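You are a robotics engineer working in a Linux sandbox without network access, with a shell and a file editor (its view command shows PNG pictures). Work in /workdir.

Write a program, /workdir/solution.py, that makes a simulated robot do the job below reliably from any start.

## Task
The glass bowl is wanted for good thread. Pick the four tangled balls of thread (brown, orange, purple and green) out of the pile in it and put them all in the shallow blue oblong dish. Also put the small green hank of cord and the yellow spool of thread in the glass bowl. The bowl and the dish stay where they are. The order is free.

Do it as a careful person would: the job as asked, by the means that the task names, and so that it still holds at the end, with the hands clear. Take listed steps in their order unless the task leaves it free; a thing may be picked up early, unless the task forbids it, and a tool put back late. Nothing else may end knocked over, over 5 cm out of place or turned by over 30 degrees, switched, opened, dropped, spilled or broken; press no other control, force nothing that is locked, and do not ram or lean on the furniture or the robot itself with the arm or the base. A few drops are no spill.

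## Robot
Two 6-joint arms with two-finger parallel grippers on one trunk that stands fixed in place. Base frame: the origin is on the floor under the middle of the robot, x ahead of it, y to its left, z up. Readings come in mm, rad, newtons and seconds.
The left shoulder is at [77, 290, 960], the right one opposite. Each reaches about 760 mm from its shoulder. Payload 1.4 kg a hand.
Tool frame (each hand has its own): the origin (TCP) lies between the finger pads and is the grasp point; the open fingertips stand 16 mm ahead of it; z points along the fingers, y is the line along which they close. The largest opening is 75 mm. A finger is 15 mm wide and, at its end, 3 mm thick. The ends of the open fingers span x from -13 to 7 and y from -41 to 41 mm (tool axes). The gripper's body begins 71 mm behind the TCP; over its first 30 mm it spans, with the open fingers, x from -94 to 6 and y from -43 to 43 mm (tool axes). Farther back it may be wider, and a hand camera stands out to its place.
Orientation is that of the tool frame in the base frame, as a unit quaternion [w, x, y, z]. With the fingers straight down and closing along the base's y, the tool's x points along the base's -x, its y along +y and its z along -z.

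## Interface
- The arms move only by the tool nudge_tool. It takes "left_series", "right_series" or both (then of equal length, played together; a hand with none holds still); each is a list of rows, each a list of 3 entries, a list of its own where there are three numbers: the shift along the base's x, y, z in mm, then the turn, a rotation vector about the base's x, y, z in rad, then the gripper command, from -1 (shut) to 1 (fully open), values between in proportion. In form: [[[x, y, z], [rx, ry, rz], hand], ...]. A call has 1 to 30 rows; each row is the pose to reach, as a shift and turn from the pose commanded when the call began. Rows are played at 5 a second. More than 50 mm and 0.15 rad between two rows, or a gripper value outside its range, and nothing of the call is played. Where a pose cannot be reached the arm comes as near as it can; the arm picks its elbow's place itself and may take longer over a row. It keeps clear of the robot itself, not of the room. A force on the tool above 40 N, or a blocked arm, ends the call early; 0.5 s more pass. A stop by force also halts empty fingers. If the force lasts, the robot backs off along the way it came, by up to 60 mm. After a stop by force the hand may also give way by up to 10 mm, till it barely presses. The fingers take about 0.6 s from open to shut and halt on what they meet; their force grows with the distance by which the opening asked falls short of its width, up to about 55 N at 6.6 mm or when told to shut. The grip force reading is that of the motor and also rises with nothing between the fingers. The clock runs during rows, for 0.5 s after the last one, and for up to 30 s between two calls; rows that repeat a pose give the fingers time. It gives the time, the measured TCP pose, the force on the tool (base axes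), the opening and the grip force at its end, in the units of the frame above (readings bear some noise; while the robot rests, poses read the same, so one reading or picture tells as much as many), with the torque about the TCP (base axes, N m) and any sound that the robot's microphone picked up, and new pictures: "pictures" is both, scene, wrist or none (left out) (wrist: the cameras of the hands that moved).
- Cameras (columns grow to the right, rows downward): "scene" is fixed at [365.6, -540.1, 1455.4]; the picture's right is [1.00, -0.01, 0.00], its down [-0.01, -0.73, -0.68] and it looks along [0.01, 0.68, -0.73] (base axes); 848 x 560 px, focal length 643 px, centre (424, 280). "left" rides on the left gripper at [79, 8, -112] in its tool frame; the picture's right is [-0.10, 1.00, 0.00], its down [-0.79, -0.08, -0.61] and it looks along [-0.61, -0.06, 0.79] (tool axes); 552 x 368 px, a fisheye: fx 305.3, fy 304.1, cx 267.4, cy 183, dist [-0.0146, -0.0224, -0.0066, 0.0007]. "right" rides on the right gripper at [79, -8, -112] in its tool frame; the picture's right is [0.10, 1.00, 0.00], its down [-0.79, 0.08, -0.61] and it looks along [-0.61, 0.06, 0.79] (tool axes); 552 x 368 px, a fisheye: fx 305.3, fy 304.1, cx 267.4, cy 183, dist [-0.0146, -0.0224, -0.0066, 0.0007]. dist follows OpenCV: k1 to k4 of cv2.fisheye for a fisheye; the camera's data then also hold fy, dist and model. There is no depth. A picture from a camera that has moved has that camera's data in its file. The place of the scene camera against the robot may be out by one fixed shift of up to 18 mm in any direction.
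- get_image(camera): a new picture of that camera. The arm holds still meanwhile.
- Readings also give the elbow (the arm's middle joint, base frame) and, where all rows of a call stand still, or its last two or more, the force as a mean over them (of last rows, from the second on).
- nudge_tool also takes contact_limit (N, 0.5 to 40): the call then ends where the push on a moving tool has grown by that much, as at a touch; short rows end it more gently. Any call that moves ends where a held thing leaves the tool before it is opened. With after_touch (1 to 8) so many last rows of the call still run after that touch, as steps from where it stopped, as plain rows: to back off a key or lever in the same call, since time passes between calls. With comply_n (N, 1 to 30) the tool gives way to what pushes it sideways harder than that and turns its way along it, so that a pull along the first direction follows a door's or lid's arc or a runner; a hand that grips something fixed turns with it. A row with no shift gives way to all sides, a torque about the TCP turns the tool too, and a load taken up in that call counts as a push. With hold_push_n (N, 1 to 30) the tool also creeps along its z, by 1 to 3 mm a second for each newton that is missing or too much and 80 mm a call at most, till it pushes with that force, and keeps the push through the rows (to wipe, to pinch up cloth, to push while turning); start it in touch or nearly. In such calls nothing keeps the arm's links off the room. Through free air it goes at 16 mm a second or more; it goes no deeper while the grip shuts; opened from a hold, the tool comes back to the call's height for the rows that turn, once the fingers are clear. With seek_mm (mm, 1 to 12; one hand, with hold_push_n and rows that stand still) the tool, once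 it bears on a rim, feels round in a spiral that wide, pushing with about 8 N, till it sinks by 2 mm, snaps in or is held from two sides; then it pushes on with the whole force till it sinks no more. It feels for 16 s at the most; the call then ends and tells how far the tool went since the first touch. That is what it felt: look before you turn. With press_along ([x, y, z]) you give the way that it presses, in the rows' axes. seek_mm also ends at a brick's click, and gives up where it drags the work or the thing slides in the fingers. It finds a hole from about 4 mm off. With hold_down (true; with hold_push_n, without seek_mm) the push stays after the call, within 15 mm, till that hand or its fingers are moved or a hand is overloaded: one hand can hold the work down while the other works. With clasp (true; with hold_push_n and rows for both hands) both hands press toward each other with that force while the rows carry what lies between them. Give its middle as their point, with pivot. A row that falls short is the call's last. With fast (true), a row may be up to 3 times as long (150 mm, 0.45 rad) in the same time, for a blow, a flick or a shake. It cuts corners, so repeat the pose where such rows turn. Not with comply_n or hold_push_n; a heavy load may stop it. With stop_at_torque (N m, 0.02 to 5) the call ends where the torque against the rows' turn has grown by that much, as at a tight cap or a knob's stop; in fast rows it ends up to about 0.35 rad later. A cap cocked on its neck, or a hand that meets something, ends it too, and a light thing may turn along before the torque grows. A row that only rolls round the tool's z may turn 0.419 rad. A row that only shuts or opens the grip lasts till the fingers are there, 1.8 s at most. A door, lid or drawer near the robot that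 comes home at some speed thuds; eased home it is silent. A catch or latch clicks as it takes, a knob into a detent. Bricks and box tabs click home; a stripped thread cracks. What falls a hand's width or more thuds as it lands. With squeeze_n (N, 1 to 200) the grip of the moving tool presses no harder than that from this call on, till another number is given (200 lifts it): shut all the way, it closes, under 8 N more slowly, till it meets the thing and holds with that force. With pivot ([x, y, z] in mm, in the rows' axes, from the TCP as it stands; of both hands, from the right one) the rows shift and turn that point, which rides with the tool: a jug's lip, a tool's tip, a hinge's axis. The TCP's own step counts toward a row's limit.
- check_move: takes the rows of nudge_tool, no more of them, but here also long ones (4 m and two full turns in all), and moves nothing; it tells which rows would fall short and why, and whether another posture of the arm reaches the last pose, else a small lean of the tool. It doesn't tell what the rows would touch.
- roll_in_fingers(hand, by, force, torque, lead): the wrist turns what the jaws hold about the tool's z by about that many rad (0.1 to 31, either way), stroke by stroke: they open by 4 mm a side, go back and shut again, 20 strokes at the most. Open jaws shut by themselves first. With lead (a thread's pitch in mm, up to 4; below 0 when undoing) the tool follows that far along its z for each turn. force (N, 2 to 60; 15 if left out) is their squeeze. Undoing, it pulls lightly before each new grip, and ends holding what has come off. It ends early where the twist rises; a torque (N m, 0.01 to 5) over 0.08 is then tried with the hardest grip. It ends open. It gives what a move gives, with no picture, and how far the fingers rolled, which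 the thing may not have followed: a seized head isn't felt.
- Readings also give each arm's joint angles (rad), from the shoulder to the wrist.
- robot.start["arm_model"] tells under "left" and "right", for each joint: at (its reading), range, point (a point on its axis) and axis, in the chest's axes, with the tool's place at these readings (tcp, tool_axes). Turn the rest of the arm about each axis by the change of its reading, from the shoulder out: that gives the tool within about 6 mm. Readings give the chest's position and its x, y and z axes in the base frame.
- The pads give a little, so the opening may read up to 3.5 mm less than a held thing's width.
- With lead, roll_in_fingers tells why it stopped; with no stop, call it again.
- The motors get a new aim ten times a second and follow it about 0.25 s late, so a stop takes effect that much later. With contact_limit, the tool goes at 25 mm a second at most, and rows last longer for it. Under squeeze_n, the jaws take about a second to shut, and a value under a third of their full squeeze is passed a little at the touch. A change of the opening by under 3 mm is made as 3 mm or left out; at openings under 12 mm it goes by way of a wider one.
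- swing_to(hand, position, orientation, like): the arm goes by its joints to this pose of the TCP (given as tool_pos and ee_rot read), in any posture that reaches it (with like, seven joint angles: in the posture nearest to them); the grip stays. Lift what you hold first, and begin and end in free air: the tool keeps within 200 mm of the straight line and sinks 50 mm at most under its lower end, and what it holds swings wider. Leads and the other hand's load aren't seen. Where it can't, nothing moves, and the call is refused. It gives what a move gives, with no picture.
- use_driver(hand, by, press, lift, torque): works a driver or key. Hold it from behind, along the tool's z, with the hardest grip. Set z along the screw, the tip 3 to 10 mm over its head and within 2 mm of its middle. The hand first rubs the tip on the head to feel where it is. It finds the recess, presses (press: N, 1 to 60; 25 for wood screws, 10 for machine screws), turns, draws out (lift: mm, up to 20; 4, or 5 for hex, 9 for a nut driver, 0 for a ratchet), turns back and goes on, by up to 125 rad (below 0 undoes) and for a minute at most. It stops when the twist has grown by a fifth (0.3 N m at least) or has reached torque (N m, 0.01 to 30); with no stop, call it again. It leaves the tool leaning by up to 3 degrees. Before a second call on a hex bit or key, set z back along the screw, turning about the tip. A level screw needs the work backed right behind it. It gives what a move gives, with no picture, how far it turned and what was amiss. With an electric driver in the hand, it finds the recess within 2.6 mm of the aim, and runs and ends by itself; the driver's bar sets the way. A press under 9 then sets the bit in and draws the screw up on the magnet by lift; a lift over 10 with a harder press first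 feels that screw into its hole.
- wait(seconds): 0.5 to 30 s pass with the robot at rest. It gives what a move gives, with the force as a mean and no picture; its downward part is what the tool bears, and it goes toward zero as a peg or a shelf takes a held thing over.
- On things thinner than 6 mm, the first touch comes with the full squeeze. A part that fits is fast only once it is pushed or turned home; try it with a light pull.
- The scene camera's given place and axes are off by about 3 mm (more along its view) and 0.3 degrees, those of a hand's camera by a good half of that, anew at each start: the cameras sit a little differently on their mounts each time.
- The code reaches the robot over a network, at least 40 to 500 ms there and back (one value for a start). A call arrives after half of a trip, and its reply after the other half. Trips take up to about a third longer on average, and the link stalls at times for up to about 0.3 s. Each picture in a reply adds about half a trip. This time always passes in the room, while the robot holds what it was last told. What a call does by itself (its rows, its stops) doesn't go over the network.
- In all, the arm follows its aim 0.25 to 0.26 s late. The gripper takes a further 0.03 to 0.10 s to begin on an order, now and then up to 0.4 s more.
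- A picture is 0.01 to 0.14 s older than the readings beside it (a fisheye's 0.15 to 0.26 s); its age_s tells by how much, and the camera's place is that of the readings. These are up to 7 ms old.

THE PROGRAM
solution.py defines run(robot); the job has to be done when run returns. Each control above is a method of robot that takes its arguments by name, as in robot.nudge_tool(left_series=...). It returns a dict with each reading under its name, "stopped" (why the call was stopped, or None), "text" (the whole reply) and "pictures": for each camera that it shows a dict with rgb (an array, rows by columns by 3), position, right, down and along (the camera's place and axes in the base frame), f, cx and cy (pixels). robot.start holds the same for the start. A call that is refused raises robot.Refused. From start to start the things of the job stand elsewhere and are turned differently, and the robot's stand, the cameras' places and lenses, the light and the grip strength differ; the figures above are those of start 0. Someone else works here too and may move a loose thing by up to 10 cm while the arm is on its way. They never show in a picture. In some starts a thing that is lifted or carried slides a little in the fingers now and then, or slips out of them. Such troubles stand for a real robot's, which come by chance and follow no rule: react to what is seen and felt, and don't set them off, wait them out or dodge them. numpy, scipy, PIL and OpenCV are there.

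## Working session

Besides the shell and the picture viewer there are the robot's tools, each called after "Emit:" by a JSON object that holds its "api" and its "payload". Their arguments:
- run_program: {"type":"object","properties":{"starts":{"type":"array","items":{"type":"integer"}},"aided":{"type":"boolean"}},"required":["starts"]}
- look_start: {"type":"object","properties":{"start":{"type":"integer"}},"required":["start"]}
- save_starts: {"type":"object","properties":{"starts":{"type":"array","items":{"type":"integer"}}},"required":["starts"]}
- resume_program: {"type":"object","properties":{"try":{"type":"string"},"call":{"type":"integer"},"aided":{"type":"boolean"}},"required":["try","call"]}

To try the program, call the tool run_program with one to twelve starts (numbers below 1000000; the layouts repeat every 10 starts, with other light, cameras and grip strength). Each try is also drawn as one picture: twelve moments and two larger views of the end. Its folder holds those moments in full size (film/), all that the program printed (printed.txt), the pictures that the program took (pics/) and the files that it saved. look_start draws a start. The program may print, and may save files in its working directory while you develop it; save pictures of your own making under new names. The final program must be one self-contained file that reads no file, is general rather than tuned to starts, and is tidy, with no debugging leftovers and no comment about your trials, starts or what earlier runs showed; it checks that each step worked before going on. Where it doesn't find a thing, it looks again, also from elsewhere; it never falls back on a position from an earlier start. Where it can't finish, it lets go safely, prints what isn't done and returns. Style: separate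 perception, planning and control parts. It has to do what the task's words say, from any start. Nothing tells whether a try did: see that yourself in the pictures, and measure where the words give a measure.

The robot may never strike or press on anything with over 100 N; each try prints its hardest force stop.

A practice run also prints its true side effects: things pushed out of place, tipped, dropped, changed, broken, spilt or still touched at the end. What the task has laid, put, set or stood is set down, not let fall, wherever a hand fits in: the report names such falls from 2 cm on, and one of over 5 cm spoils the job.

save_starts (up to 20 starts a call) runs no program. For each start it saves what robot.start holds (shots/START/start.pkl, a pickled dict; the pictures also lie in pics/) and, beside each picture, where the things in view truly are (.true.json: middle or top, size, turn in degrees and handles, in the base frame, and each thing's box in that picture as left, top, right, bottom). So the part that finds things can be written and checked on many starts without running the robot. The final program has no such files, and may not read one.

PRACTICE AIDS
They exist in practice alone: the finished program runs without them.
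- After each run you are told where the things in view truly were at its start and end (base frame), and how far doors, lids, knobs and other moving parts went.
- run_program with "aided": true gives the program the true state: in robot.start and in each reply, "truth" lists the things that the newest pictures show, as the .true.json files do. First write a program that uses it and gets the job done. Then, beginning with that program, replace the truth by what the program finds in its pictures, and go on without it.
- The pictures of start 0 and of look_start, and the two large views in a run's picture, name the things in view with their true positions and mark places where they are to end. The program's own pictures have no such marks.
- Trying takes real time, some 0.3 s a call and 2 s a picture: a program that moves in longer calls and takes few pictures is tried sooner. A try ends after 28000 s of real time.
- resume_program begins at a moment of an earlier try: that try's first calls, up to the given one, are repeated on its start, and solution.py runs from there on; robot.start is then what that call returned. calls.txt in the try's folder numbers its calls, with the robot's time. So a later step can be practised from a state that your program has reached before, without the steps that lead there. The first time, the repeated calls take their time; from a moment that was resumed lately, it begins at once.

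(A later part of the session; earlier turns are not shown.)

Emit:
{"api": "run_program", "payload": {"starts": [72,76,77,78,74,70], "aided": false}}

```text
start 72: the program ran to its end; ended at 292 s after 136 calls; force stops 0; side effects: none; picture: runs/016_start72/film.png
truly, at the start (base frame, mm): thread tangle middle [521.0, 54.0, 798.0], turned -93.0 degrees; washing tablet dish middle [470.0, -139.0, 750.0], turned -90.0 degrees; thread tangle middle [520.0, 26.0, 767.0], turned -90.0 degrees; thread tangle middle [541.0, 62.0, 767.0], turned -90.0 degrees; thread tangle middle [499.0, 62.0, 767.0], turned -90.0 degrees; cord hank middle [524.0, 171.0, 753.0], turned 132.0 degrees; glass bowl middle [520.0, 50.0, 768.0], turned -90.0 degrees; thread spool middle [445.0, 173.0, 770.0], turned 174.0 degrees; mouse middle [497.0, -272.0, 759.0], turned -76.0 degrees; desk mat middle [562.0, -78.0, 741.0], turned -89.0 degrees; order slip middle [563.0, 368.0, 740.0], its own corners [[474.0, 466.0, 740.0], [438.0, 323.0, 740.0], [652.0, 269.0, 740.0], [687.0, 413.0, 740.0]], 100% lying open; laptop cord middle [651.0, 186.0, 747.0]; printer output tray middle [405.0, -471.0, 761.0], slid to 75.0 (shut 0.0, open 85.0); stapler arm middle [543.0, 434.0, 764.0], turned to -0.0 degrees (shut 0.0, open 7.0)
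truly, at the end (base frame, mm): thread tangle middle [456.0, -176.0, 765.0], turned -101.0 degrees; washing tablet dish middle [470.0, -139.0, 750.0], turned -90.0 degrees; thread tangle middle [456.0, -104.0, 764.0], turned -40.0 degrees; thread tangle middle [492.0, -98.0, 764.0], turned -138.0 degrees; thread tangle middle [501.0, -195.0, 764.0], turned -93.0 degrees; cord hank middle [519.0, 27.0, 760.0], turned 179.0 degrees; glass bowl middle [520.0, 50.0, 768.0], turned -90.0 degrees; thread spool middle [521.0, 67.0, 777.0], turned -175.0 degrees; printer output tray middle [405.0, -471.0, 761.0], slid to 75.0 (shut 0.0, open 85.0); newspaper middle [370.0, -610.0, 896.0], its own corners [[562.0, -486.0, 896.0], [182.0, -479.0, 896.0], [178.0, -734.0, 897.0], [558.0, -741.0, 897.0]], 100% lying open; mouse middle [497.0, -272.0, 759.0], turned -76.0 degrees; scanner lid middle [374.0, -624.0, 890.0], turned to -0.0 degrees (shut 0.0, open 70.0); sheet of paper middle [405.0, -620.0, 897.0], its own corners [[565.0, -534.0, 897.0], [270.0, -498.0, 897.0], [245.0, -706.0, 896.0], [539.0, -742.0, 896.0]], 100% lying open; stapler arm middle [543.0, 434.0, 764.0], turned to -0.0 degrees (shut 0.0, open 7.0); ink tank printer middle [405.0, -670.0, 874.0], turned 180.0 degrees; order slip middle [563.0, 368.0, 740.0], its own corners [[474.0, 466.0, 740.0], [438.0, 323.0, 740.0], [652.0, 269.0, 740.0], [687.0, 413.0, 740.0]], 100% lying open
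truly, parts that move: printer output tray slides from 0 (shut) to 85 (open) mm: 75 at the start, 75 to 75 on the way, 75 at the end; stapler arm turns from 0 (shut) to 7 (open) degrees: -0 at the start, -0 to -0 on the way, -0 at the end; scanner lid turns from 0 (shut) to 70 (open) degrees: -0 at the start, -0 to -0 on the way, -0 at the end; laptop lid turns from 0 (shut) to 105 (open) degrees: -0 at the start, -0 to -0 on the way, -0 at the end; printer power key slides from 0 (shut) to 3 (open) mm: -0 at the start, -0 to -0 on the way, -0 at the end; printer copy key slides from 0 (shut) to 3 (open) mm: -0 at the start, -0 to -0 on the way, -0 at the end
Done: the four balls are in the dish; the hank and the spool are in the bowl.

start 76: the program ran to its end; ended at 343 s after 141 calls; force stops 0; side effects: none; picture: runs/016_start76/film.png
truly, at the start (base frame, mm): thread tangle middle [521.0, 4.0, 798.0], turned -93.0 degrees; washing tablet dish middle [470.0, -189.0, 750.0], turned -90.0 degrees; thread tangle middle [520.0, -24.0, 767.0], turned -90.0 degrees; thread tangle middle [541.0, 12.0, 767.0], turned -90.0 degrees; thread tangle middle [499.0, 12.0, 767.0], turned -90.0 degrees; cord hank middle [571.0, 164.0, 756.0], turned -17.0 degrees; glass bowl middle [520.0, 0.0, 768.0], turned -90.0 degrees; thread spool middle [424.0, 128.0, 770.0], turned 89.0 degrees; mouse middle [497.0, -322.0, 759.0], turned -76.0 degrees; desk mat middle [562.0, -128.0, 741.0], turned -89.0 degrees; printer output tray middle [405.0, -521.0, 761.0], slid to 75.0 (shut 0.0, open 85.0)
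truly, at the end (base frame, mm): thread tangle middle [461.0, -232.0, 764.0], turned 100.0 degrees; washing tablet dish middle [470.0, -189.0, 750.0], turned -90.0 degrees; thread tangle middle [485.0, -206.0, 764.0], turned -171.0 degrees; thread tangle middle [441.0, -154.0, 764.0], turned -132.0 degrees; thread tangle middle [491.0, -151.0, 764.0], turned 140.0 degrees; cord hank middle [502.0, -19.0, 763.0], turned -40.0 degrees; glass bowl middle [520.0, 0.0, 768.0], turned -90.0 degrees; thread spool middle [524.0, 20.0, 777.0], turned 80.0 degrees; printer output tray middle [405.0, -521.0, 761.0], slid to 75.0 (shut 0.0, open 85.0); mouse middle [497.0, -322.0, 759.0], turned -76.0 degrees; newspaper middle [370.0, -660.0, 896.0], its own corners [[562.0, -536.0, 896.0], [182.0, -529.0, 896.0], [178.0, -784.0, 897.0], [558.0, -791.0, 897.0]], 100% lying open; stapler arm middle [543.0, 384.0, 764.0], turned to -0.0 degrees (shut 0.0, open 7.0); scanner lid middle [374.0, -674.0, 890.0], turned to -0.0 degrees (shut 0.0, open 70.0); sheet of paper middle [405.0, -670.0, 897.0], its own corners [[565.0, -584.0, 897.0], [270.0, -548.0, 897.0], [245.0, -756.0, 896.0], [539.0, -792.0, 896.0]], 100% lying open; order slip middle [563.0, 318.0, 740.0], its own corners [[474.0, 416.0, 740.0], [438.0, 273.0, 740.0], [652.0, 219.0, 740.0], [687.0, 363.0, 740.0]], 100% lying open; stapler middle [555.0, 376.0, 750.0], turned -125.0 degrees
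truly, parts that move: printer output tray slides from 0 (shut) to 85 (open) mm: 75 at the start, 75 to 75 on the way, 75 at the end; stapler arm turns from 0 (shut) to 7 (open) degrees: -0 at the start, -0 to -0 on the way, -0 at the end; scanner lid turns from 0 (shut) to 70 (open) degrees: -0 at the start, -0 to -0 on the way, -0 at the end; laptop lid turns from 0 (shut) to 105 (open) degrees: -0 at the start, -0 to -0 on the way, -0 at the end; extension board switch turns from -7 (shut) to 7 (open) degrees: 7 at the start, 7 to 7 on the way, 7 at the end; printer power key slides from 0 (shut) to 3 (open) mm: -0 at the start, -0 to -0 on the way, -0 at the end; printer copy key slides from 0 (shut) to 3 (open) mm: -0 at the start, -0 to -0 on the way, -0 at the end
Done: the four balls are in the dish; the hank and the spool are in the bowl.

start 77: the program ran to its end; ended at 365 s after 166 calls; force stops 0; side effects: none; picture: runs/016_start77/film.png
truly, at the start (base frame, mm): thread tangle middle [571.0, 104.0, 798.0], turned -93.0 degrees; washing tablet dish middle [520.0, -89.0, 750.0], turned -90.0 degrees; thread tangle middle [570.0, 76.0, 767.0], turned -90.0 degrees; thread tangle middle [591.0, 112.0, 767.0], turned -90.0 degrees; thread tangle middle [549.0, 112.0, 767.0], turned -90.0 degrees; cord hank middle [661.0, 169.0, 753.0], turned -155.0 degrees; glass bowl middle [570.0, 100.0, 768.0], turned -90.0 degrees; thread spool middle [485.0, 230.0, 770.0], turned -28.0 degrees; order slip middle [613.0, 418.0, 740.0], its own corners [[524.0, 516.0, 740.0], [488.0, 372.0, 740.0], [702.0, 319.0, 740.0], [737.0, 463.0, 740.0]], 100% lying open; stapler arm middle [593.0, 484.0, 764.0], turned to -0.0 degrees (shut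 0.0, open 7.0); mouse middle [547.0, -222.0, 759.0], turned -76.0 degrees; stapler middle [605.0, 476.0, 750.0], turned -125.0 degrees; desk mat middle [612.0, -28.0, 741.0], turned -89.0 degrees; laptop cord middle [701.0, 236.0, 747.0]; chalk holder middle [672.0, 432.0, 750.0], turned -35.0 degrees
truly, at the end (base frame, mm): thread tangle middle [503.0, -59.0, 764.0], turned -70.0 degrees; washing tablet dish middle [520.0, -89.0, 750.0], turned -90.0 degrees; thread tangle middle [549.0, -53.0, 764.0], turned 3.0 degrees; thread tangle middle [541.0, -121.0, 764.0], turned -100.0 degrees; thread tangle middle [507.0, -131.0, 764.0], turned -75.0 degrees; cord hank middle [575.0, 77.0, 762.0], turned -160.0 degrees; glass bowl middle [570.0, 100.0, 768.0], turned -90.0 degrees; thread spool middle [562.0, 116.0, 777.0], turned -78.0 degrees; newspaper middle [420.0, -560.0, 896.0], its own corners [[612.0, -436.0, 896.0], [232.0, -429.0, 896.0], [228.0, -684.0, 897.0], [608.0, -691.0, 897.0]], 100% lying open; printer output tray middle [455.0, -421.0, 761.0], slid to 75.0 (shut 0.0, open 85.0); scanner lid middle [424.0, -574.0, 890.0], turned to -0.0 degrees (shut 0.0, open 70.0); sheet of paper middle [455.0, -570.0, 897.0], its own corners [[615.0, -484.0, 897.0], [320.0, -448.0, 897.0], [295.0, -656.0, 896.0], [589.0, -692.0, 896.0]], 100% lying open; mouse middle [547.0, -222.0, 759.0], turned -76.0 degrees; ink tank printer middle [455.0, -620.0, 874.0], turned 180.0 degrees
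truly, parts that move: stapler arm turns from 0 (shut) to 7 (open) degrees: -0 at the start, -0 to -0 on the way, -0 at the end; scanner lid turns from 0 (shut) to 70 (open) degrees: -0 at the start, -0 to -0 on the way, -0 at the end; printer output tray slides from 0 (shut) to 85 (open) mm: 75 at the start, 75 to 75 on the way, 75 at the end; laptop lid turns from 0 (shut) to 105 (open) degrees: -0 at the start, -0 to -0 on the way, -0 at the end; printer power key slides from 0 (shut) to 3 (open) mm: -0 at the start, -0 to -0 on the way, -0 at the end; printer copy key slides from 0 (shut) to 3 (open) mm: -0 at the start, -0 to -0 on the way, -0 at the end; print head slides from 0 (shut) to 180 (open) mm: 0 at the start, 0 to 0 on the way, 0 at the end
Done: the four balls are in the dish; the hank and the spool are in the bowl.

start 78: the program ran to its end; ended at 317 s after 136 calls; force stops 0; side effects: none; picture: runs/016_start78/film.png
truly, at the start (base frame, mm): thread tangle middle [521.0, 54.0, 798.0], turned -93.0 degrees; washing tablet dish middle [470.0, -139.0, 750.0], turned -90.0 degrees; thread tangle middle [520.0, 26.0, 767.0], turned -90.0 degrees; thread tangle middle [541.0, 62.0, 767.0], turned -90.0 degrees; thread tangle middle [499.0, 62.0, 767.0], turned -90.0 degrees; cord hank middle [559.0, 233.0, 755.0], turned 136.0 degrees; glass bowl middle [520.0, 50.0, 768.0], turned -90.0 degrees; thread spool middle [440.0, 161.0, 770.0], turned 120.0 degrees; mouse middle [497.0, -272.0, 759.0], turned -76.0 degrees; desk mat middle [562.0, -78.0, 741.0], turned -89.0 degrees; order slip middle [563.0, 368.0, 740.0], its own corners [[474.0, 466.0, 740.0], [438.0, 323.0, 740.0], [652.0, 269.0, 740.0], [687.0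, 413.0, 740.0]], 100% lying open; laptop cord middle [651.0, 186.0, 747.0]; stapler arm middle [543.0, 434.0, 764.0], turned to -0.0 degrees (shut 0.0, open 7.0); stapler middle [555.0, 426.0, 750.0], turned -125.0 degrees
truly, at the end (base frame, mm): thread tangle middle [440.0, -184.0, 764.0], turned -131.0 degrees; washing tablet dish middle [471.0, -140.0, 750.0], turned -90.0 degrees; thread tangle middle [459.0, -106.0, 764.0], turned -8.0 degrees; thread tangle middle [493.0, -101.0, 764.0], turned -128.0 degrees; thread tangle middle [499.0, -183.0, 764.0], turned -86.0 degrees; cord hank middle [542.0, 41.0, 764.0], turned -130.0 degrees; glass bowl middle [520.0, 50.0, 768.0], turned -90.0 degrees; thread spool middle [496.0, 56.0, 777.0], turned 141.0 degrees; printer output tray middle [405.0, -471.0, 761.0], slid to 75.0 (shut 0.0, open 85.0); newspaper middle [370.0, -610.0, 896.0], its own corners [[562.0, -486.0, 896.0], [182.0, -479.0, 896.0], [178.0, -734.0, 897.0], [558.0, -741.0, 897.0]], 100% lying open; scanner lid middle [374.0, -624.0, 890.0], turned to -0.0 degrees (shut 0.0, open 70.0); mouse middle [497.0, -272.0, 759.0], turned -76.0 degrees; sheet of paper middle [405.0, -620.0, 897.0], its own corners [[565.0, -534.0, 897.0], [270.0, -498.0, 897.0], [245.0, -706.0, 896.0], [539.0, -742.0, 896.0]], 100% lying open; stapler arm middle [543.0, 434.0, 764.0], turned to -0.0 degrees (shut 0.0, open 7.0); order slip middle [563.0, 368.0, 740.0], its own corners [[474.0, 466.0, 740.0], [438.0, 323.0, 740.0], [652.0, 269.0, 740.0], [687.0, 413.0, 740.0]], 100% lying open; ink tank printer middle [405.0, -670.0, 874.0], turned 180.0 degrees
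truly, parts that move: stapler arm turns from 0 (shut) to 7 (open) degrees: -0 at the start, -0 to -0 on the way, -0 at the end; printer output tray slides from 0 (shut) to 85 (open) mm: 75 at the start, 75 to 75 on the way, 75 at the end; scanner lid turns from 0 (shut) to 70 (open) degrees: -0 at the start, -0 to -0 on the way, -0 at the end; laptop lid turns from 0 (shut) to 105 (open) degrees: -0 at the start, -0 to -0 on the way, -0 at the end; printer power key slides from 0 (shut) to 3 (open) mm: -0 at the start, -0 to -0 on the way, -0 at the end; printer copy key slides from 0 (shut) to 3 (open) mm: -0 at the start, -0 to -0 on the way, -0 at the end
Done: the four balls are in the dish; the hank and the spool are in the bowl.

start 74: the program ran to its end; ended at 398 s after 180 calls; force stops 0; side effects: none; picture: runs/016_start74/film.png
truly, at the start (base frame, mm): thread tangle middle [521.0, 54.0, 798.0], turned -93.0 degrees; washing tablet dish middle [470.0, -139.0, 750.0], turned -90.0 degrees; thread tangle middle [520.0, 26.0, 767.0], turned -90.0 degrees; thread tangle middle [541.0, 62.0, 767.0], turned -90.0 degrees; thread tangle middle [499.0, 62.0, 767.0], turned -90.0 degrees; cord hank middle [647.0, 123.0, 761.0], turned 11.0 degrees; glass bowl middle [520.0, 50.0, 768.0], turned -90.0 degrees; thread spool middle [432.0, 186.0, 770.0], turned -100.0 degrees; mouse middle [497.0, -272.0, 759.0], turned -76.0 degrees; desk mat middle [562.0, -78.0, 741.0], turned -89.0 degrees; order slip middle [563.0, 368.0, 740.0], its own corners [[474.0, 466.0, 740.0], [438.0, 323.0, 740.0], [652.0, 269.0, 740.0], [687.0, 413.0, 740.0]], 100% lying open; laptop cord middle [651.0, 186.0, 747.0]; stapler arm middle [543.0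, 434.0, 764.0], turned to -0.0 degrees (shut 0.0, open 7.0)
truly, at the end (base frame, mm): thread tangle middle [441.0, -185.0, 766.0], turned -105.0 degrees; washing tablet dish middle [470.0, -139.0, 750.0], turned -90.0 degrees; thread tangle middle [484.0, -183.0, 764.0], turned -173.0 degrees; thread tangle middle [443.0, -105.0, 764.0], turned -108.0 degrees; thread tangle middle [481.0, -105.0, 764.0], turned -81.0 degrees; cord hank middle [517.0, 32.0, 763.0], turned -40.0 degrees; glass bowl middle [520.0, 50.0, 768.0], turned -90.0 degrees; thread spool middle [536.0, 65.0, 777.0], turned 48.0 degrees; printer output tray middle [405.0, -471.0, 761.0], slid to 75.0 (shut 0.0, open 85.0); newspaper middle [370.0, -610.0, 896.0], its own corners [[562.0, -486.0, 896.0], [182.0, -479.0, 896.0], [178.0, -734.0, 897.0], [558.0, -741.0, 897.0]], 100% lying open; scanner lid middle [374.0, -624.0, 890.0], turned to -0.0 degrees (shut 0.0, open 70.0); mouse middle [497.0, -272.0, 759.0], turned -76.0 degrees; sheet of paper middle [405.0, -620.0, 897.0], its own corners [[565.0, -534.0, 897.0], [270.0, -498.0, 897.0], [245.0, -706.0, 896.0], [539.0, -742.0, 896.0]], 100% lying open; stapler arm middle [543.0, 434.0, 764.0], turned to -0.0 degrees (shut 0.0, open 7.0); order slip middle [563.0, 368.0, 740.0], its own corners [[474.0, 466.0, 740.0], [438.0, 323.0, 740.0], [652.0, 269.0, 740.0], [687.0, 413.0, 740.0]], 100% lying open; ink tank printer middle [405.0, -670.0, 874.0], turned 180.0 degrees
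truly, parts that move: stapler arm turns from 0 (shut) to 7 (open) degrees: -0 at the start, -0 to -0 on the way, -0 at the end; printer output tray slides from 0 (shut) to 85 (open) mm: 75 at the start, 75 to 75 on the way, 75 at the end; scanner lid turns from 0 (shut) to 70 (open) degrees: -0 at the start, -0 to -0 on the way, -0 at the end; laptop lid turns from 0 (shut) to 105 (open) degrees: -0 at the start, -0 to -0 on the way, -0 at the end; printer power key slides from 0 (shut) to 3 (open) mm: -0 at the start, -0 to -0 on the way, -0 at the end; printer copy key slides from 0 (shut) to 3 (open) mm: -0 at the start, -0 to -0 on the way, -0 at the end; extension board switch turns from -7 (shut) to 7 (open) degrees: 7 at the start, 7 to 7 on the way, 7 at the end
Setback: the purple ball is not where it was set down
Done: the four balls are in the dish; the hank and the spool are in the bowl.

start 70: the program ran to its end; ended at 394 s after 156 calls; force stops 0; side effects: none; picture: runs/016_start70/film.png
truly, at the start (base frame, mm): thread tangle middle [521.0, 54.0, 798.0], turned -93.0 degrees; washing tablet dish middle [470.0, -139.0, 750.0], turned -90.0 degrees; thread tangle middle [520.0, 26.0, 767.0], turned -90.0 degrees; thread tangle middle [541.0, 62.0, 767.0], turned -90.0 degrees; thread tangle middle [499.0, 62.0, 767.0], turned -90.0 degrees; cord hank middle [590.0, 235.0, 754.0], turned -160.0 degrees; glass bowl middle [520.0, 50.0, 768.0], turned -90.0 degrees; thread spool middle [432.0, 159.0, 770.0], turned -160.0 degrees; desk mat middle [562.0, -78.0, 741.0], turned -89.0 degrees; mouse middle [497.0, -272.0, 759.0], turned -76.0 degrees; order slip middle [563.0, 368.0, 740.0], its own corners [[474.0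, 466.0, 740.0], [438.0, 323.0, 740.0], [652.0, 269.0, 740.0], [687.0, 413.0, 740.0]], 100% lying open; laptop cord middle [651.0, 186.0, 747.0]; stapler arm middle [543.0, 434.0, 764.0], turned to -0.0 degrees (shut 0.0, open 7.0); stapler middle [555.0, 426.0, 750.0], turned -125.0 degrees
truly, at the end (base frame, mm): thread tangle middle [476.0, -186.0, 764.0], turned -121.0 degrees; washing tablet dish middle [470.0, -139.0, 750.0], turned -90.0 degrees; thread tangle middle [449.0, -153.0, 764.0], turned 173.0 degrees; thread tangle middle [443.0, -107.0, 764.0], turned -108.0 degrees; thread tangle middle [490.0, -100.0, 764.0], turned -35.0 degrees; cord hank middle [504.0, 63.0, 763.0], turned -163.0 degrees; glass bowl middle [520.0, 50.0, 768.0], turned -90.0 degrees; thread spool middle [536.0, 28.0, 777.0], turned -65.0 degrees; printer output tray middle [405.0, -471.0, 761.0], slid to 75.0 (shut 0.0, open 85.0); newspaper middle [370.0, -610.0, 896.0], its own corners [[562.0, -486.0, 896.0], [182.0, -479.0, 896.0], [178.0, -734.0, 897.0], [558.0, -741.0, 897.0]], 100% lying open; scanner lid middle [374.0, -624.0, 890.0], turned to -0.0 degrees (shut 0.0, open 70.0); mouse middle [497.0, -272.0, 759.0], turned -76.0 degrees; sheet of paper middle [405.0, -620.0, 897.0], its own corners [[565.0, -534.0, 897.0], [270.0, -498.0, 897.0], [245.0, -706.0, 896.0], [539.0, -742.0, 896.0]], 100% lying open; stapler arm middle [543.0, 434.0, 764.0], turned to -0.0 degrees (shut 0.0, open 7.0); ink tank printer middle [405.0, -670.0, 874.0], turned 180.0 degrees; order slip middle [563.0, 368.0, 740.0], its own corners [[474.0, 466.0, 740.0], [438.0, 323.0, 740.0], [652.0, 269.0, 740.0], [687.0, 413.0, 740.0]], 100% lying open
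truly, parts that move: stapler arm turns from 0 (shut) to 7 (open) degrees: -0 at the start, -0 to -0 on the way, -0 at the end; printer output tray slides from 0 (shut) to 85 (open) mm: 75 at the start, 75 to 75 on the way, 75 at the end; scanner lid turns from 0 (shut) to 70 (open) degrees: -0 at the start, -0 to -0 on the way, -0 at the end; laptop lid turns from 0 (shut) to 105 (open) degrees: -0 at the start, -0 to -0 on the way, -0 at the end; printer power key slides from 0 (shut) to 3 (open) mm: -0 at the start, -0 to -0 on the way, -0 at the end; printer copy key slides from 0 (shut) to 3 (open) mm: -0 at the start, -0 to -0 on the way, -0 at the end; extension board switch turns from -7 (shut) to 7 (open) degrees: 7 at the start, 7 to 7 on the way, 7 at the end; print head slides from 0 (shut) to 180 (open) mm: 0 at the start, 0 to 0 on the way, 0 at the end
Setback: the brown ball is not where it was set down
Done: the four balls are in the dish; the hank and the spool are in the bowl.
```

View /workdir/runs/016_start74/film.png

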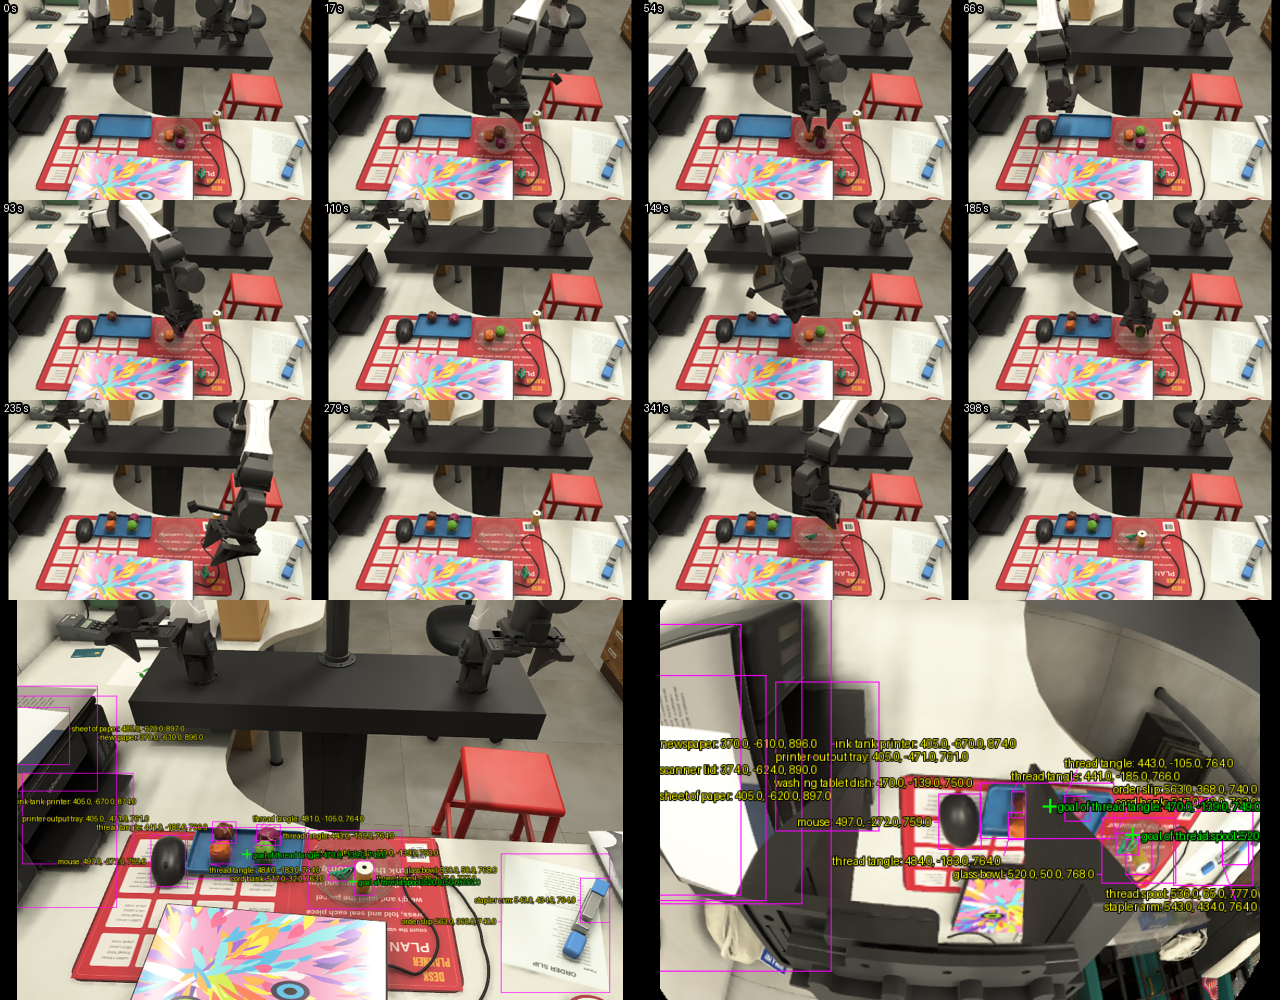

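View /workdir/runs/016_start70/film.png

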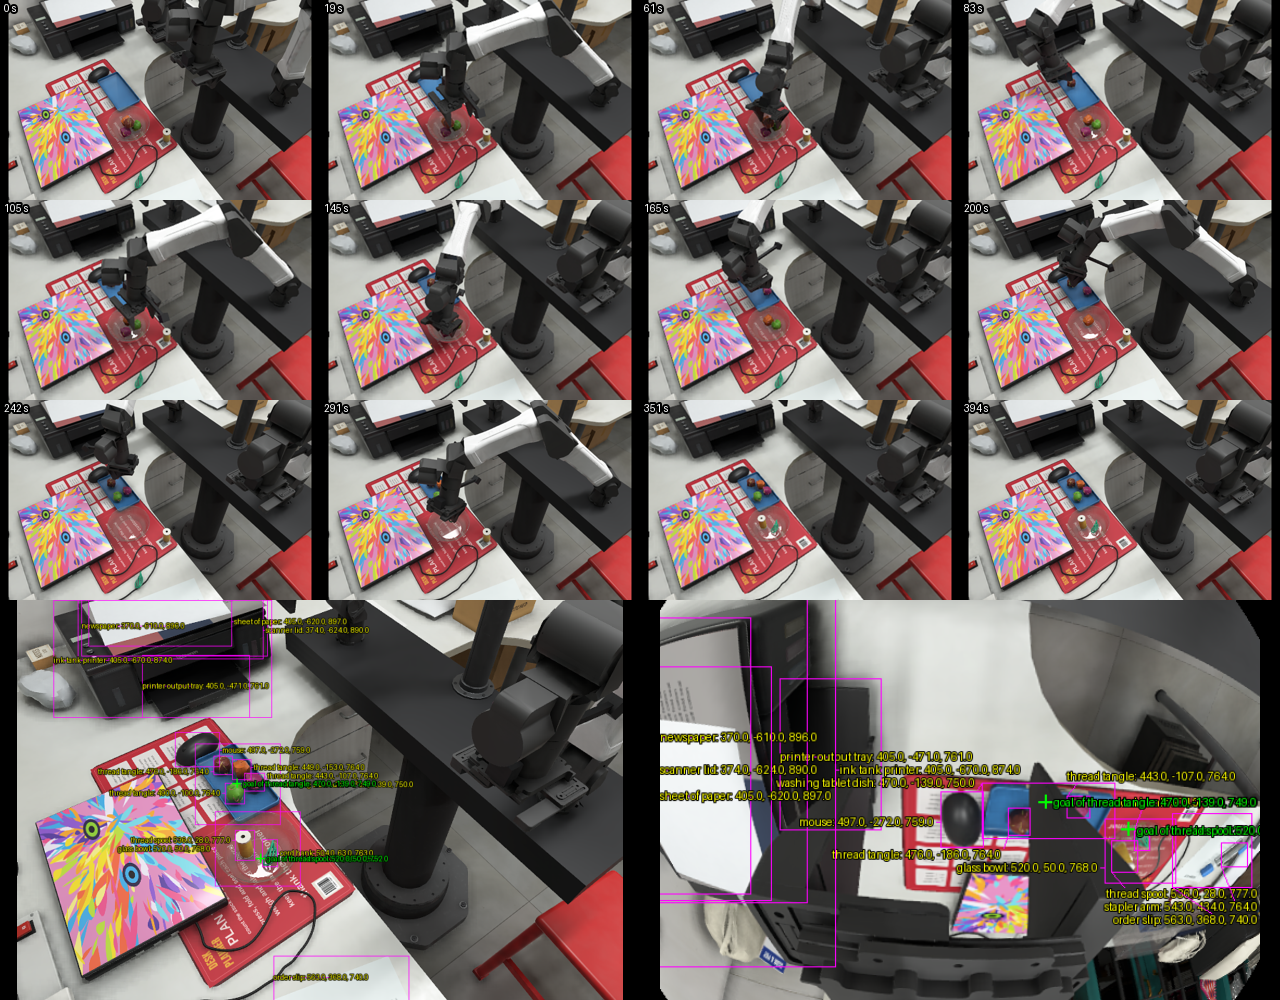

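Emit:
{"api": "run_program", "payload": {"starts": [81,83,85,89,87,84], "aided": false}}

```text
start 81: the program ran to its end; ended at 415 s after 173 calls; force stops 0; side effects: none; picture: runs/017_start81/film.png
truly, at the start (base frame, mm): thread tangle middle [521.0, 54.0, 798.0], turned -93.0 degrees; washing tablet dish middle [470.0, -139.0, 750.0], turned -90.0 degrees; thread tangle middle [520.0, 26.0, 767.0], turned -90.0 degrees; thread tangle middle [541.0, 62.0, 767.0], turned -90.0 degrees; thread tangle middle [499.0, 62.0, 767.0], turned -90.0 degrees; cord hank middle [509.0, 165.0, 754.0], turned 139.0 degrees; glass bowl middle [520.0, 50.0, 768.0], turned -90.0 degrees; thread spool middle [430.0, 157.0, 770.0], turned 82.0 degrees; mouse middle [497.0, -272.0, 759.0], turned -76.0 degrees; desk mat middle [562.0, -78.0, 741.0], turned -89.0 degrees; order slip middle [563.0, 368.0, 740.0], its own corners [[474.0, 466.0, 740.0], [438.0, 323.0, 740.0], [652.0, 269.0, 740.0], [687.0, 413.0, 740.0]], 100% lying open; laptop cord middle [651.0, 186.0, 747.0]; stapler arm middle [543.0, 434.0, 764.0], turned to -0.0 degrees (shut 0.0, open 7.0)
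truly, at the end (base frame, mm): thread tangle middle [460.0, -161.0, 762.0], turned 24.0 degrees; washing tablet dish middle [470.0, -139.0, 750.0], turned -90.0 degrees; thread tangle middle [479.0, -102.0, 764.0], turned 171.0 degrees; thread tangle middle [446.0, -91.0, 762.0], turned -100.0 degrees; thread tangle middle [478.0, -191.0, 764.0], turned -96.0 degrees; cord hank middle [512.0, 31.0, 760.0], turned 178.0 degrees; glass bowl middle [520.0, 50.0, 768.0], turned -90.0 degrees; thread spool middle [520.0, 67.0, 777.0], turned -88.0 degrees; printer output tray middle [405.0, -471.0, 761.0], slid to 75.0 (shut 0.0, open 85.0); newspaper middle [370.0, -610.0, 896.0], its own corners [[562.0, -486.0, 896.0], [182.0, -479.0, 896.0], [178.0, -734.0, 897.0], [558.0, -741.0, 897.0]], 100% lying open; scanner lid middle [374.0, -624.0, 890.0], turned to -0.0 degrees (shut 0.0, open 70.0); mouse middle [497.0, -272.0, 759.0], turned -76.0 degrees; sheet of paper middle [405.0, -620.0, 897.0], its own corners [[565.0, -534.0, 897.0], [270.0, -498.0, 897.0], [245.0, -706.0, 896.0], [539.0, -742.0, 896.0]], 100% lying open; stapler arm middle [543.0, 434.0, 764.0], turned to -0.0 degrees (shut 0.0, open 7.0); order slip middle [563.0, 368.0, 740.0], its own corners [[474.0, 466.0, 740.0], [438.0, 323.0, 740.0], [652.0, 269.0, 740.0], [687.0, 413.0, 740.0]], 100% lying open; ink tank printer middle [405.0, -670.0, 874.0], turned 180.0 degrees
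truly, parts that move: stapler arm turns from 0 (shut) to 7 (open) degrees: -0 at the start, -0 to -0 on the way, -0 at the end; printer output tray slides from 0 (shut) to 85 (open) mm: 75 at the start, 75 to 75 on the way, 75 at the end; scanner lid turns from 0 (shut) to 70 (open) degrees: -0 at the start, -0 to -0 on the way, -0 at the end; laptop lid turns from 0 (shut) to 105 (open) degrees: -0 at the start, -0 to -0 on the way, -0 at the end; printer power key slides from 0 (shut) to 3 (open) mm: -0 at the start, -0 to -0 on the way, -0 at the end; printer copy key slides from 0 (shut) to 3 (open) mm: -0 at the start, -0 to -0 on the way, -0 at the end; extension board switch turns from -7 (shut) to 7 (open) degrees: 7 at the start, 7 to 7 on the way, 7 at the end; printer cleaning key slides from 0 (shut) to 3 (open) mm: -0 at the start, -0 to -0 on the way, -0 at the end
Setback: the brown ball is not where it was set down
Setback: the left hand did not get to its place
Done: the four balls are in the dish; the hank and the spool are in the bowl.

start 83: the program ran to its end; ended at 311 s after 136 calls; force stops 0; side effects: none; picture: runs/017_start83/film.png
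truly, at the start (base frame, mm): thread tangle middle [571.0, 4.0, 798.0], turned -93.0 degrees; washing tablet dish middle [520.0, -189.0, 750.0], turned -90.0 degrees; thread tangle middle [570.0, -24.0, 767.0], turned -90.0 degrees; thread tangle middle [591.0, 12.0, 767.0], turned -90.0 degrees; thread tangle middle [549.0, 12.0, 767.0], turned -90.0 degrees; cord hank middle [583.0, 135.0, 753.0], turned -103.0 degrees; glass bowl middle [570.0, 0.0, 768.0], turned -90.0 degrees; thread spool middle [498.0, 137.0, 770.0], turned -24.0 degrees; mouse middle [547.0, -322.0, 759.0], turned -76.0 degrees; desk mat middle [612.0, -128.0, 741.0], turned -89.0 degrees; order slip middle [613.0, 318.0, 740.0], its own corners [[524.0, 416.0, 740.0], [488.0, 272.0, 740.0], [702.0, 219.0, 740.0], [737.0, 363.0, 740.0]], 100% lying open; stapler arm middle [593.0, 384.0, 764.0], turned to -0.0 degrees (shut 0.0, open 7.0)
truly, at the end (base frame, mm): thread tangle middle [508.0, -226.0, 765.0], turned -98.0 degrees; washing tablet dish middle [520.0, -189.0, 750.0], turned -90.0 degrees; thread tangle middle [535.0, -255.0, 764.0], turned 173.0 degrees; thread tangle middle [495.0, -154.0, 764.0], turned -100.0 degrees; thread tangle middle [538.0, -147.0, 765.0], turned 159.0 degrees; cord hank middle [582.0, 13.0, 760.0], turned -51.0 degrees; glass bowl middle [570.0, 0.0, 768.0], turned -90.0 degrees; thread spool middle [543.0, -10.0, 777.0], turned 5.0 degrees; printer output tray middle [455.0, -521.0, 761.0], slid to 75.0 (shut 0.0, open 85.0); mouse middle [547.0, -322.0, 759.0], turned -76.0 degrees; newspaper middle [420.0, -660.0, 896.0], its own corners [[612.0, -536.0, 896.0], [232.0, -529.0, 896.0], [228.0, -784.0, 897.0], [608.0, -791.0, 897.0]], 100%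 lying open; scanner lid middle [424.0, -674.0, 890.0], turned to -0.0 degrees (shut 0.0, open 70.0); sheet of paper middle [455.0, -670.0, 897.0], its own corners [[615.0, -584.0, 897.0], [320.0, -548.0, 897.0], [295.0, -756.0, 896.0], [589.0, -792.0, 896.0]], 100% lying open; stapler arm middle [593.0, 384.0, 764.0], turned to -0.0 degrees (shut 0.0, open 7.0)
truly, parts that move: stapler arm turns from 0 (shut) to 7 (open) degrees: -0 at the start, -0 to -0 on the way, -0 at the end; printer output tray slides from 0 (shut) to 85 (open) mm: 75 at the start, 75 to 75 on the way, 75 at the end; scanner lid turns from 0 (shut) to 70 (open) degrees: -0 at the start, -0 to -0 on the way, -0 at the end; laptop lid turns from 0 (shut) to 105 (open) degrees: -0 at the start, -0 to -0 on the way, -0 at the end; printer power key slides from 0 (shut) to 3 (open) mm: -0 at the start, -0 to -0 on the way, -0 at the end; printer copy key slides from 0 (shut) to 3 (open) mm: -0 at the start, -0 to -0 on the way, -0 at the end; printer cleaning key slides from 0 (shut) to 3 (open) mm: -0 at the start, -0 to -0 on the way, -0 at the end; extension board switch turns from -7 (shut) to 7 (open) degrees: 7 at the start, 7 to 7 on the way, 7 at the end
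Done: the four balls are in the dish; the hank and the spool are in the bowl.

start 85: the program ran to its end; ended at 419 s after 157 calls; force stops 0; side effects: none; picture: runs/017_start85/film.png
truly, at the start (base frame, mm): thread tangle middle [521.0, 54.0, 798.0], turned -93.0 degrees; washing tablet dish middle [470.0, -139.0, 750.0], turned -90.0 degrees; thread tangle middle [520.0, 26.0, 767.0], turned -90.0 degrees; thread tangle middle [541.0, 62.0, 767.0], turned -90.0 degrees; thread tangle middle [499.0, 63.0, 767.0], turned -90.0 degrees; cord hank middle [470.0, 182.0, 756.0], turned -106.0 degrees; glass bowl middle [520.0, 50.0, 768.0], turned -90.0 degrees; thread spool middle [443.0, 150.0, 770.0], turned 89.0 degrees; mouse middle [497.0, -272.0, 759.0], turned -76.0 degrees; desk mat middle [562.0, -78.0, 741.0], turned -88.0 degrees; order slip middle [563.0, 368.0, 740.0], its own corners [[474.0, 466.0, 740.0], [438.0, 323.0, 740.0], [652.0, 270.0, 740.0], [687.0, 413.0, 740.0]], 100% lying open; stapler arm middle [543.0, 435.0, 764.0], turned to -0.0 degrees (shut 0.0, open 7.0); laptop cord middle [651.0, 186.0, 747.0]; printer output tray middle [405.0, -470.0, 761.0], slid to 75.0 (shut 0.0, open 85.0); stapler middle [555.0, 426.0, 750.0], turned -125.0 degrees
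truly, at the end (base frame, mm): thread tangle middle [467.0, -171.0, 762.0], turned 7.0 degrees; washing tablet dish middle [471.0, -140.0, 750.0], turned -90.0 degrees; thread tangle middle [498.0, -66.0, 763.0], turned 175.0 degrees; thread tangle middle [455.0, -103.0, 764.0], turned -120.0 degrees; thread tangle middle [498.0, -127.0, 764.0], turned -66.0 degrees; cord hank middle [541.0, 36.0, 763.0], turned -119.0 degrees; glass bowl middle [520.0, 50.0, 768.0], turned -90.0 degrees; thread spool middle [502.0, 56.0, 777.0], turned 124.0 degrees; printer output tray middle [405.0, -470.0, 761.0], slid to 75.0 (shut 0.0, open 85.0); newspaper middle [370.0, -610.0, 896.0], its own corners [[562.0, -486.0, 896.0], [182.0, -479.0, 896.0], [178.0, -734.0, 897.0], [558.0, -741.0, 897.0]], 100% lying open; scanner lid middle [374.0, -624.0, 890.0], turned to -0.0 degrees (shut 0.0, open 70.0); mouse middle [497.0, -272.0, 759.0], turned -76.0 degrees; sheet of paper middle [405.0, -620.0, 897.0], its own corners [[565.0, -534.0, 897.0], [270.0, -498.0, 897.0], [245.0, -706.0, 896.0], [540.0, -742.0, 896.0]], 100% lying open; stapler arm middle [543.0, 435.0, 764.0], turned to -0.0 degrees (shut 0.0, open 7.0); order slip middle [563.0, 368.0, 740.0], its own corners [[474.0, 466.0, 740.0], [438.0, 323.0, 740.0], [652.0, 270.0, 740.0], [687.0, 413.0, 740.0]], 100% lying open; ink tank printer middle [405.0, -670.0, 874.0], turned -180.0 degrees
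truly, parts that move: stapler arm turns from 0 (shut) to 7 (open) degrees: -0 at the start, -0 to -0 on the way, -0 at the end; printer output tray slides from 0 (shut) to 85 (open) mm: 75 at the start, 75 to 75 on the way, 75 at the end; scanner lid turns from 0 (shut) to 70 (open) degrees: -0 at the start, -0 to -0 on the way, -0 at the end; laptop lid turns from 0 (shut) to 105 (open) degrees: -0 at the start, -0 to -0 on the way, -0 at the end; printer power key slides from 0 (shut) to 3 (open) mm: -0 at the start, -0 to -0 on the way, -0 at the end; printer copy key slides from 0 (shut) to 3 (open) mm: -0 at the start, -0 to -0 on the way, -0 at the end; extension board switch turns from -7 (shut) to 7 (open) degrees: 7 at the start, 7 to 7 on the way, 7 at the end
Setback: the orange ball is not where it was set down
Done: the four balls are in the dish; the hank and the spool are in the bowl.

start 89: the program ran to its end; ended at 374 s after 151 calls; force stops 0; side effects: none; picture: runs/017_start89/film.png
truly, at the start (base frame, mm): thread tangle middle [521.0, 4.0, 798.0], turned -93.0 degrees; washing tablet dish middle [470.0, -189.0, 750.0], turned -90.0 degrees; thread tangle middle [520.0, -24.0, 767.0], turned -90.0 degrees; thread tangle middle [541.0, 12.0, 767.0], turned -90.0 degrees; thread tangle middle [499.0, 12.0, 767.0], turned -90.0 degrees; cord hank middle [564.0, 114.0, 757.0], turned 106.0 degrees; glass bowl middle [520.0, 0.0, 768.0], turned -90.0 degrees; thread spool middle [441.0, 112.0, 770.0], turned 90.0 degrees; desk mat middle [562.0, -128.0, 741.0], turned -89.0 degrees; mouse middle [497.0, -322.0, 759.0], turned -76.0 degrees; order slip middle [563.0, 318.0, 740.0], its own corners [[474.0,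 416.0, 740.0], [438.0, 273.0, 740.0], [652.0, 219.0, 740.0], [687.0, 363.0, 740.0]], 100% lying open; stapler arm middle [543.0, 384.0, 764.0], turned to -0.0 degrees (shut 0.0, open 7.0); laptop cord middle [651.0, 136.0, 747.0]; stapler middle [555.0, 376.0, 750.0], turned -125.0 degrees; chalk holder middle [622.0, 332.0, 750.0], turned -35.0 degrees
truly, at the end (base frame, mm): thread tangle middle [499.0, -230.0, 767.0], turned 106.0 degrees; washing tablet dish middle [470.0, -189.0, 750.0], turned -90.0 degrees; thread tangle middle [447.0, -156.0, 764.0], turned 179.0 degrees; thread tangle middle [445.0, -237.0, 764.0], turned -110.0 degrees; thread tangle middle [481.0, -161.0, 766.0], turned -73.0 degrees; cord hank middle [506.0, -12.0, 760.0], turned 129.0 degrees; glass bowl middle [520.0, 0.0, 768.0], turned -90.0 degrees; thread spool middle [525.0, 15.0, 777.0], turned 148.0 degrees; mouse middle [497.0, -322.0, 759.0], turned -76.0 degrees; printer output tray middle [405.0, -521.0, 761.0], slid to 75.0 (shut 0.0, open 85.0); newspaper middle [370.0, -660.0, 896.0], its own corners [[562.0, -536.0, 896.0], [182.0, -529.0, 896.0], [178.0, -784.0, 897.0], [558.0, -791.0, 897.0]], 100% lying open; stapler arm middle [543.0, 384.0, 764.0], turned to -0.0 degrees (shut 0.0, open 7.0); scanner lid middle [374.0, -674.0, 890.0], turned to -0.0 degrees (shut 0.0, open 70.0); sheet of paper middle [405.0, -670.0, 897.0], its own corners [[565.0, -584.0, 897.0], [270.0, -548.0, 897.0], [245.0, -756.0, 896.0], [539.0, -792.0, 896.0]], 100% lying open; order slip middle [563.0, 318.0, 740.0], its own corners [[474.0, 416.0, 740.0], [438.0, 273.0, 740.0], [652.0, 219.0, 740.0], [687.0, 363.0, 740.0]], 100% lying open; stapler middle [555.0, 376.0, 750.0], turned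 -125.0 degrees
truly, parts that move: stapler arm turns from 0 (shut) to 7 (open) degrees: -0 at the start, -0 to -0 on the way, -0 at the end; printer output tray slides from 0 (shut) to 85 (open) mm: 75 at the start, 75 to 75 on the way, 75 at the end; scanner lid turns from 0 (shut) to 70 (open) degrees: -0 at the start, -0 to -0 on the way, -0 at the end; laptop lid turns from 0 (shut) to 105 (open) degrees: -0 at the start, -0 to -0 on the way, -0 at the end; extension board switch turns from -7 (shut) to 7 (open) degrees: 7 at the start, 7 to 7 on the way, 7 at the end; printer power key slides from 0 (shut) to 3 (open) mm: -0 at the start, -0 to -0 on the way, -0 at the end
Setback: the green ball is not where it was set down
Done: the four balls are in the dish; the hank and the spool are in the bowl.

start 87: the program ran to its end; ended at 459 s after 192 calls; force stops 0; side effects: none; picture: runs/017_start87/film.png
truly, at the start (base frame, mm): thread tangle middle [571.0, 104.0, 798.0], turned -93.0 degrees; washing tablet dish middle [520.0, -89.0, 750.0], turned -90.0 degrees; thread tangle middle [570.0, 76.0, 767.0], turned -90.0 degrees; thread tangle middle [591.0, 112.0, 767.0], turned -90.0 degrees; thread tangle middle [549.0, 112.0, 767.0], turned -90.0 degrees; cord hank middle [661.0, 169.0, 753.0], turned -155.0 degrees; glass bowl middle [570.0, 100.0, 768.0], turned -90.0 degrees; thread spool middle [485.0, 230.0, 770.0], turned -28.0 degrees; mouse middle [547.0, -222.0, 759.0], turned -76.0 degrees; desk mat middle [612.0, -28.0, 741.0], turned -89.0 degrees
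truly, at the end (base frame, mm): thread tangle middle [500.0, -62.0, 764.0], turned -110.0 degrees; washing tablet dish middle [520.0, -89.0, 750.0], turned -90.0 degrees; thread tangle middle [545.0, -37.0, 762.0], turned -57.0 degrees; thread tangle middle [542.0, -121.0, 764.0], turned -98.0 degrees; thread tangle middle [507.0, -131.0, 764.0], turned -69.0 degrees; cord hank middle [571.0, 119.0, 760.0], turned 150.0 degrees; glass bowl middle [570.0, 100.0, 768.0], turned -90.0 degrees; thread spool middle [548.0, 79.0, 777.0], turned -11.0 degrees; newspaper middle [420.0, -560.0, 896.0], its own corners [[612.0, -436.0, 896.0], [232.0, -429.0, 896.0], [228.0, -684.0, 897.0], [608.0, -691.0, 897.0]], 100% lying open; printer output tray middle [455.0, -421.0, 761.0], slid to 75.0 (shut 0.0, open 85.0); scanner lid middle [424.0, -574.0, 890.0], turned to -0.0 degrees (shut 0.0, open 70.0); sheet of paper middle [455.0, -570.0, 897.0], its own corners [[615.0, -484.0, 897.0], [320.0, -448.0, 897.0], [295.0, -656.0, 896.0], [589.0, -692.0, 896.0]], 100% lying open; mouse middle [547.0, -222.0, 759.0], turned -76.0 degrees; ink tank printer middle [455.0, -620.0, 874.0], turned 180.0 degrees
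truly, parts that move: scanner lid turns from 0 (shut) to 70 (open) degrees: -0 at the start, -0 to -0 on the way, -0 at the end; printer output tray slides from 0 (shut) to 85 (open) mm: 75 at the start, 75 to 75 on the way, 75 at the end; stapler arm turns from 0 (shut) to 7 (open) degrees: -0 at the start, -0 to -0 on the way, -0 at the end; laptop lid turns from 0 (shut) to 105 (open) degrees: -0 at the start, -0 to -0 on the way, -0 at the end; printer power key slides from 0 (shut) to 3 (open) mm: -0 at the start, -0 to -0 on the way, -0 at the end; printer copy key slides from 0 (shut) to 3 (open) mm: -0 at the start, -0 to -0 on the way, -0 at the end; print head slides from 0 (shut) to 180 (open) mm: 0 at the start, 0 to 0 on the way, 0 at the end
Setback: the brown ball is not where it was set down
Done: the four balls are in the dish; the hank and the spool are in the bowl.

start 84: the program ran to its end; ended at 485 s after 189 calls; force stops 0; side effects: none; picture: runs/017_start84/film.png
truly, at the start (base frame, mm): thread tangle middle [521.0, 54.0, 798.0], turned -93.0 degrees; washing tablet dish middle [470.0, -139.0, 750.0], turned -90.0 degrees; thread tangle middle [520.0, 26.0, 767.0], turned -90.0 degrees; thread tangle middle [541.0, 62.0, 767.0], turned -90.0 degrees; thread tangle middle [499.0, 63.0, 767.0], turned -90.0 degrees; cord hank middle [647.0, 123.0, 761.0], turned 11.0 degrees; glass bowl middle [520.0, 50.0, 768.0], turned -90.0 degrees; thread spool middle [432.0, 186.0, 770.0], turned -100.0 degrees; mouse middle [497.0, -272.0, 759.0], turned -76.0 degrees; desk mat middle [562.0, -78.0, 741.0], turned -88.0 degrees; laptop cord middle [651.0, 186.0, 747.0]; order slip middle [563.0, 368.0, 740.0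], its own corners [[474.0, 466.0, 740.0], [438.0, 323.0, 740.0], [652.0, 270.0, 740.0], [687.0, 413.0, 740.0]], 100% lying open; stapler arm middle [543.0, 435.0, 764.0], turned to -0.0 degrees (shut 0.0, open 7.0)
truly, at the end (base frame, mm): thread tangle middle [460.0, -160.0, 762.0], turned 32.0 degrees; washing tablet dish middle [470.0, -139.0, 750.0], turned -90.0 degrees; thread tangle middle [447.0, -105.0, 764.0], turned -174.0 degrees; thread tangle middle [484.0, -192.0, 764.0], turned -133.0 degrees; thread tangle middle [486.0, -105.0, 764.0], turned -85.0 degrees; cord hank middle [533.0, 67.0, 763.0], turned -37.0 degrees; glass bowl middle [520.0, 50.0, 768.0], turned -90.0 degrees; thread spool middle [508.0, 36.0, 777.0], turned -68.0 degrees; printer output tray middle [405.0, -470.0, 761.0], slid to 75.0 (shut 0.0, open 85.0); newspaper middle [370.0, -610.0, 896.0], its own corners [[562.0, -486.0, 896.0], [182.0, -479.0, 896.0], [178.0, -734.0, 897.0], [558.0, -741.0, 897.0]], 100% lying open; scanner lid middle [374.0, -624.0, 890.0], turned to -0.0 degrees (shut 0.0, open 70.0); mouse middle [497.0, -272.0, 759.0], turned -76.0 degrees; sheet of paper middle [405.0, -620.0, 897.0], its own corners [[565.0, -534.0, 897.0], [270.0, -498.0, 897.0], [245.0, -706.0, 896.0], [540.0, -742.0, 896.0]], 100% lying open; stapler arm middle [543.0, 435.0, 764.0], turned to -0.0 degrees (shut 0.0, open 7.0); ink tank printer middle [405.0, -670.0, 874.0], turned -180.0 degrees; order slip middle [563.0, 368.0, 740.0], its own corners [[474.0, 466.0, 740.0], [438.0, 323.0, 740.0], [652.0, 270.0, 740.0], [687.0, 413.0, 740.0]], 100% lying open
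truly, parts that move: stapler arm turns from 0 (shut) to 7 (open) degrees: -0 at the start, -0 to -0 on the way, -0 at the end; printer output tray slides from 0 (shut) to 85 (open) mm: 75 at the start, 75 to 75 on the way, 75 at the end; scanner lid turns from 0 (shut) to 70 (open) degrees: -0 at the start, -0 to -0 on the way, -0 at the end; laptop lid turns from 0 (shut) to 105 (open) degrees: -0 at the start, -0 to -0 on the way, -0 at the end; printer power key slides from 0 (shut) to 3 (open) mm: -0 at the start, -0 to -0 on the way, -0 at the end; printer copy key slides from 0 (shut) to 3 (open) mm: -0 at the start, -0 to -0 on the way, -0 at the end; extension board switch turns from -7 (shut) to 7 (open) degrees: 7 at the start, 7 to 7 on the way, 7 at the end; printer cleaning key slides from 0 (shut) to 3 (open) mm: -0 at the start, -0 to -0 on the way, -0 at the end
Setback: the brown ball is not where it was set down
Setback: the left hand did not get to its place
Done: the four balls are in the dish; the hank and the spool are in the bowl.
```

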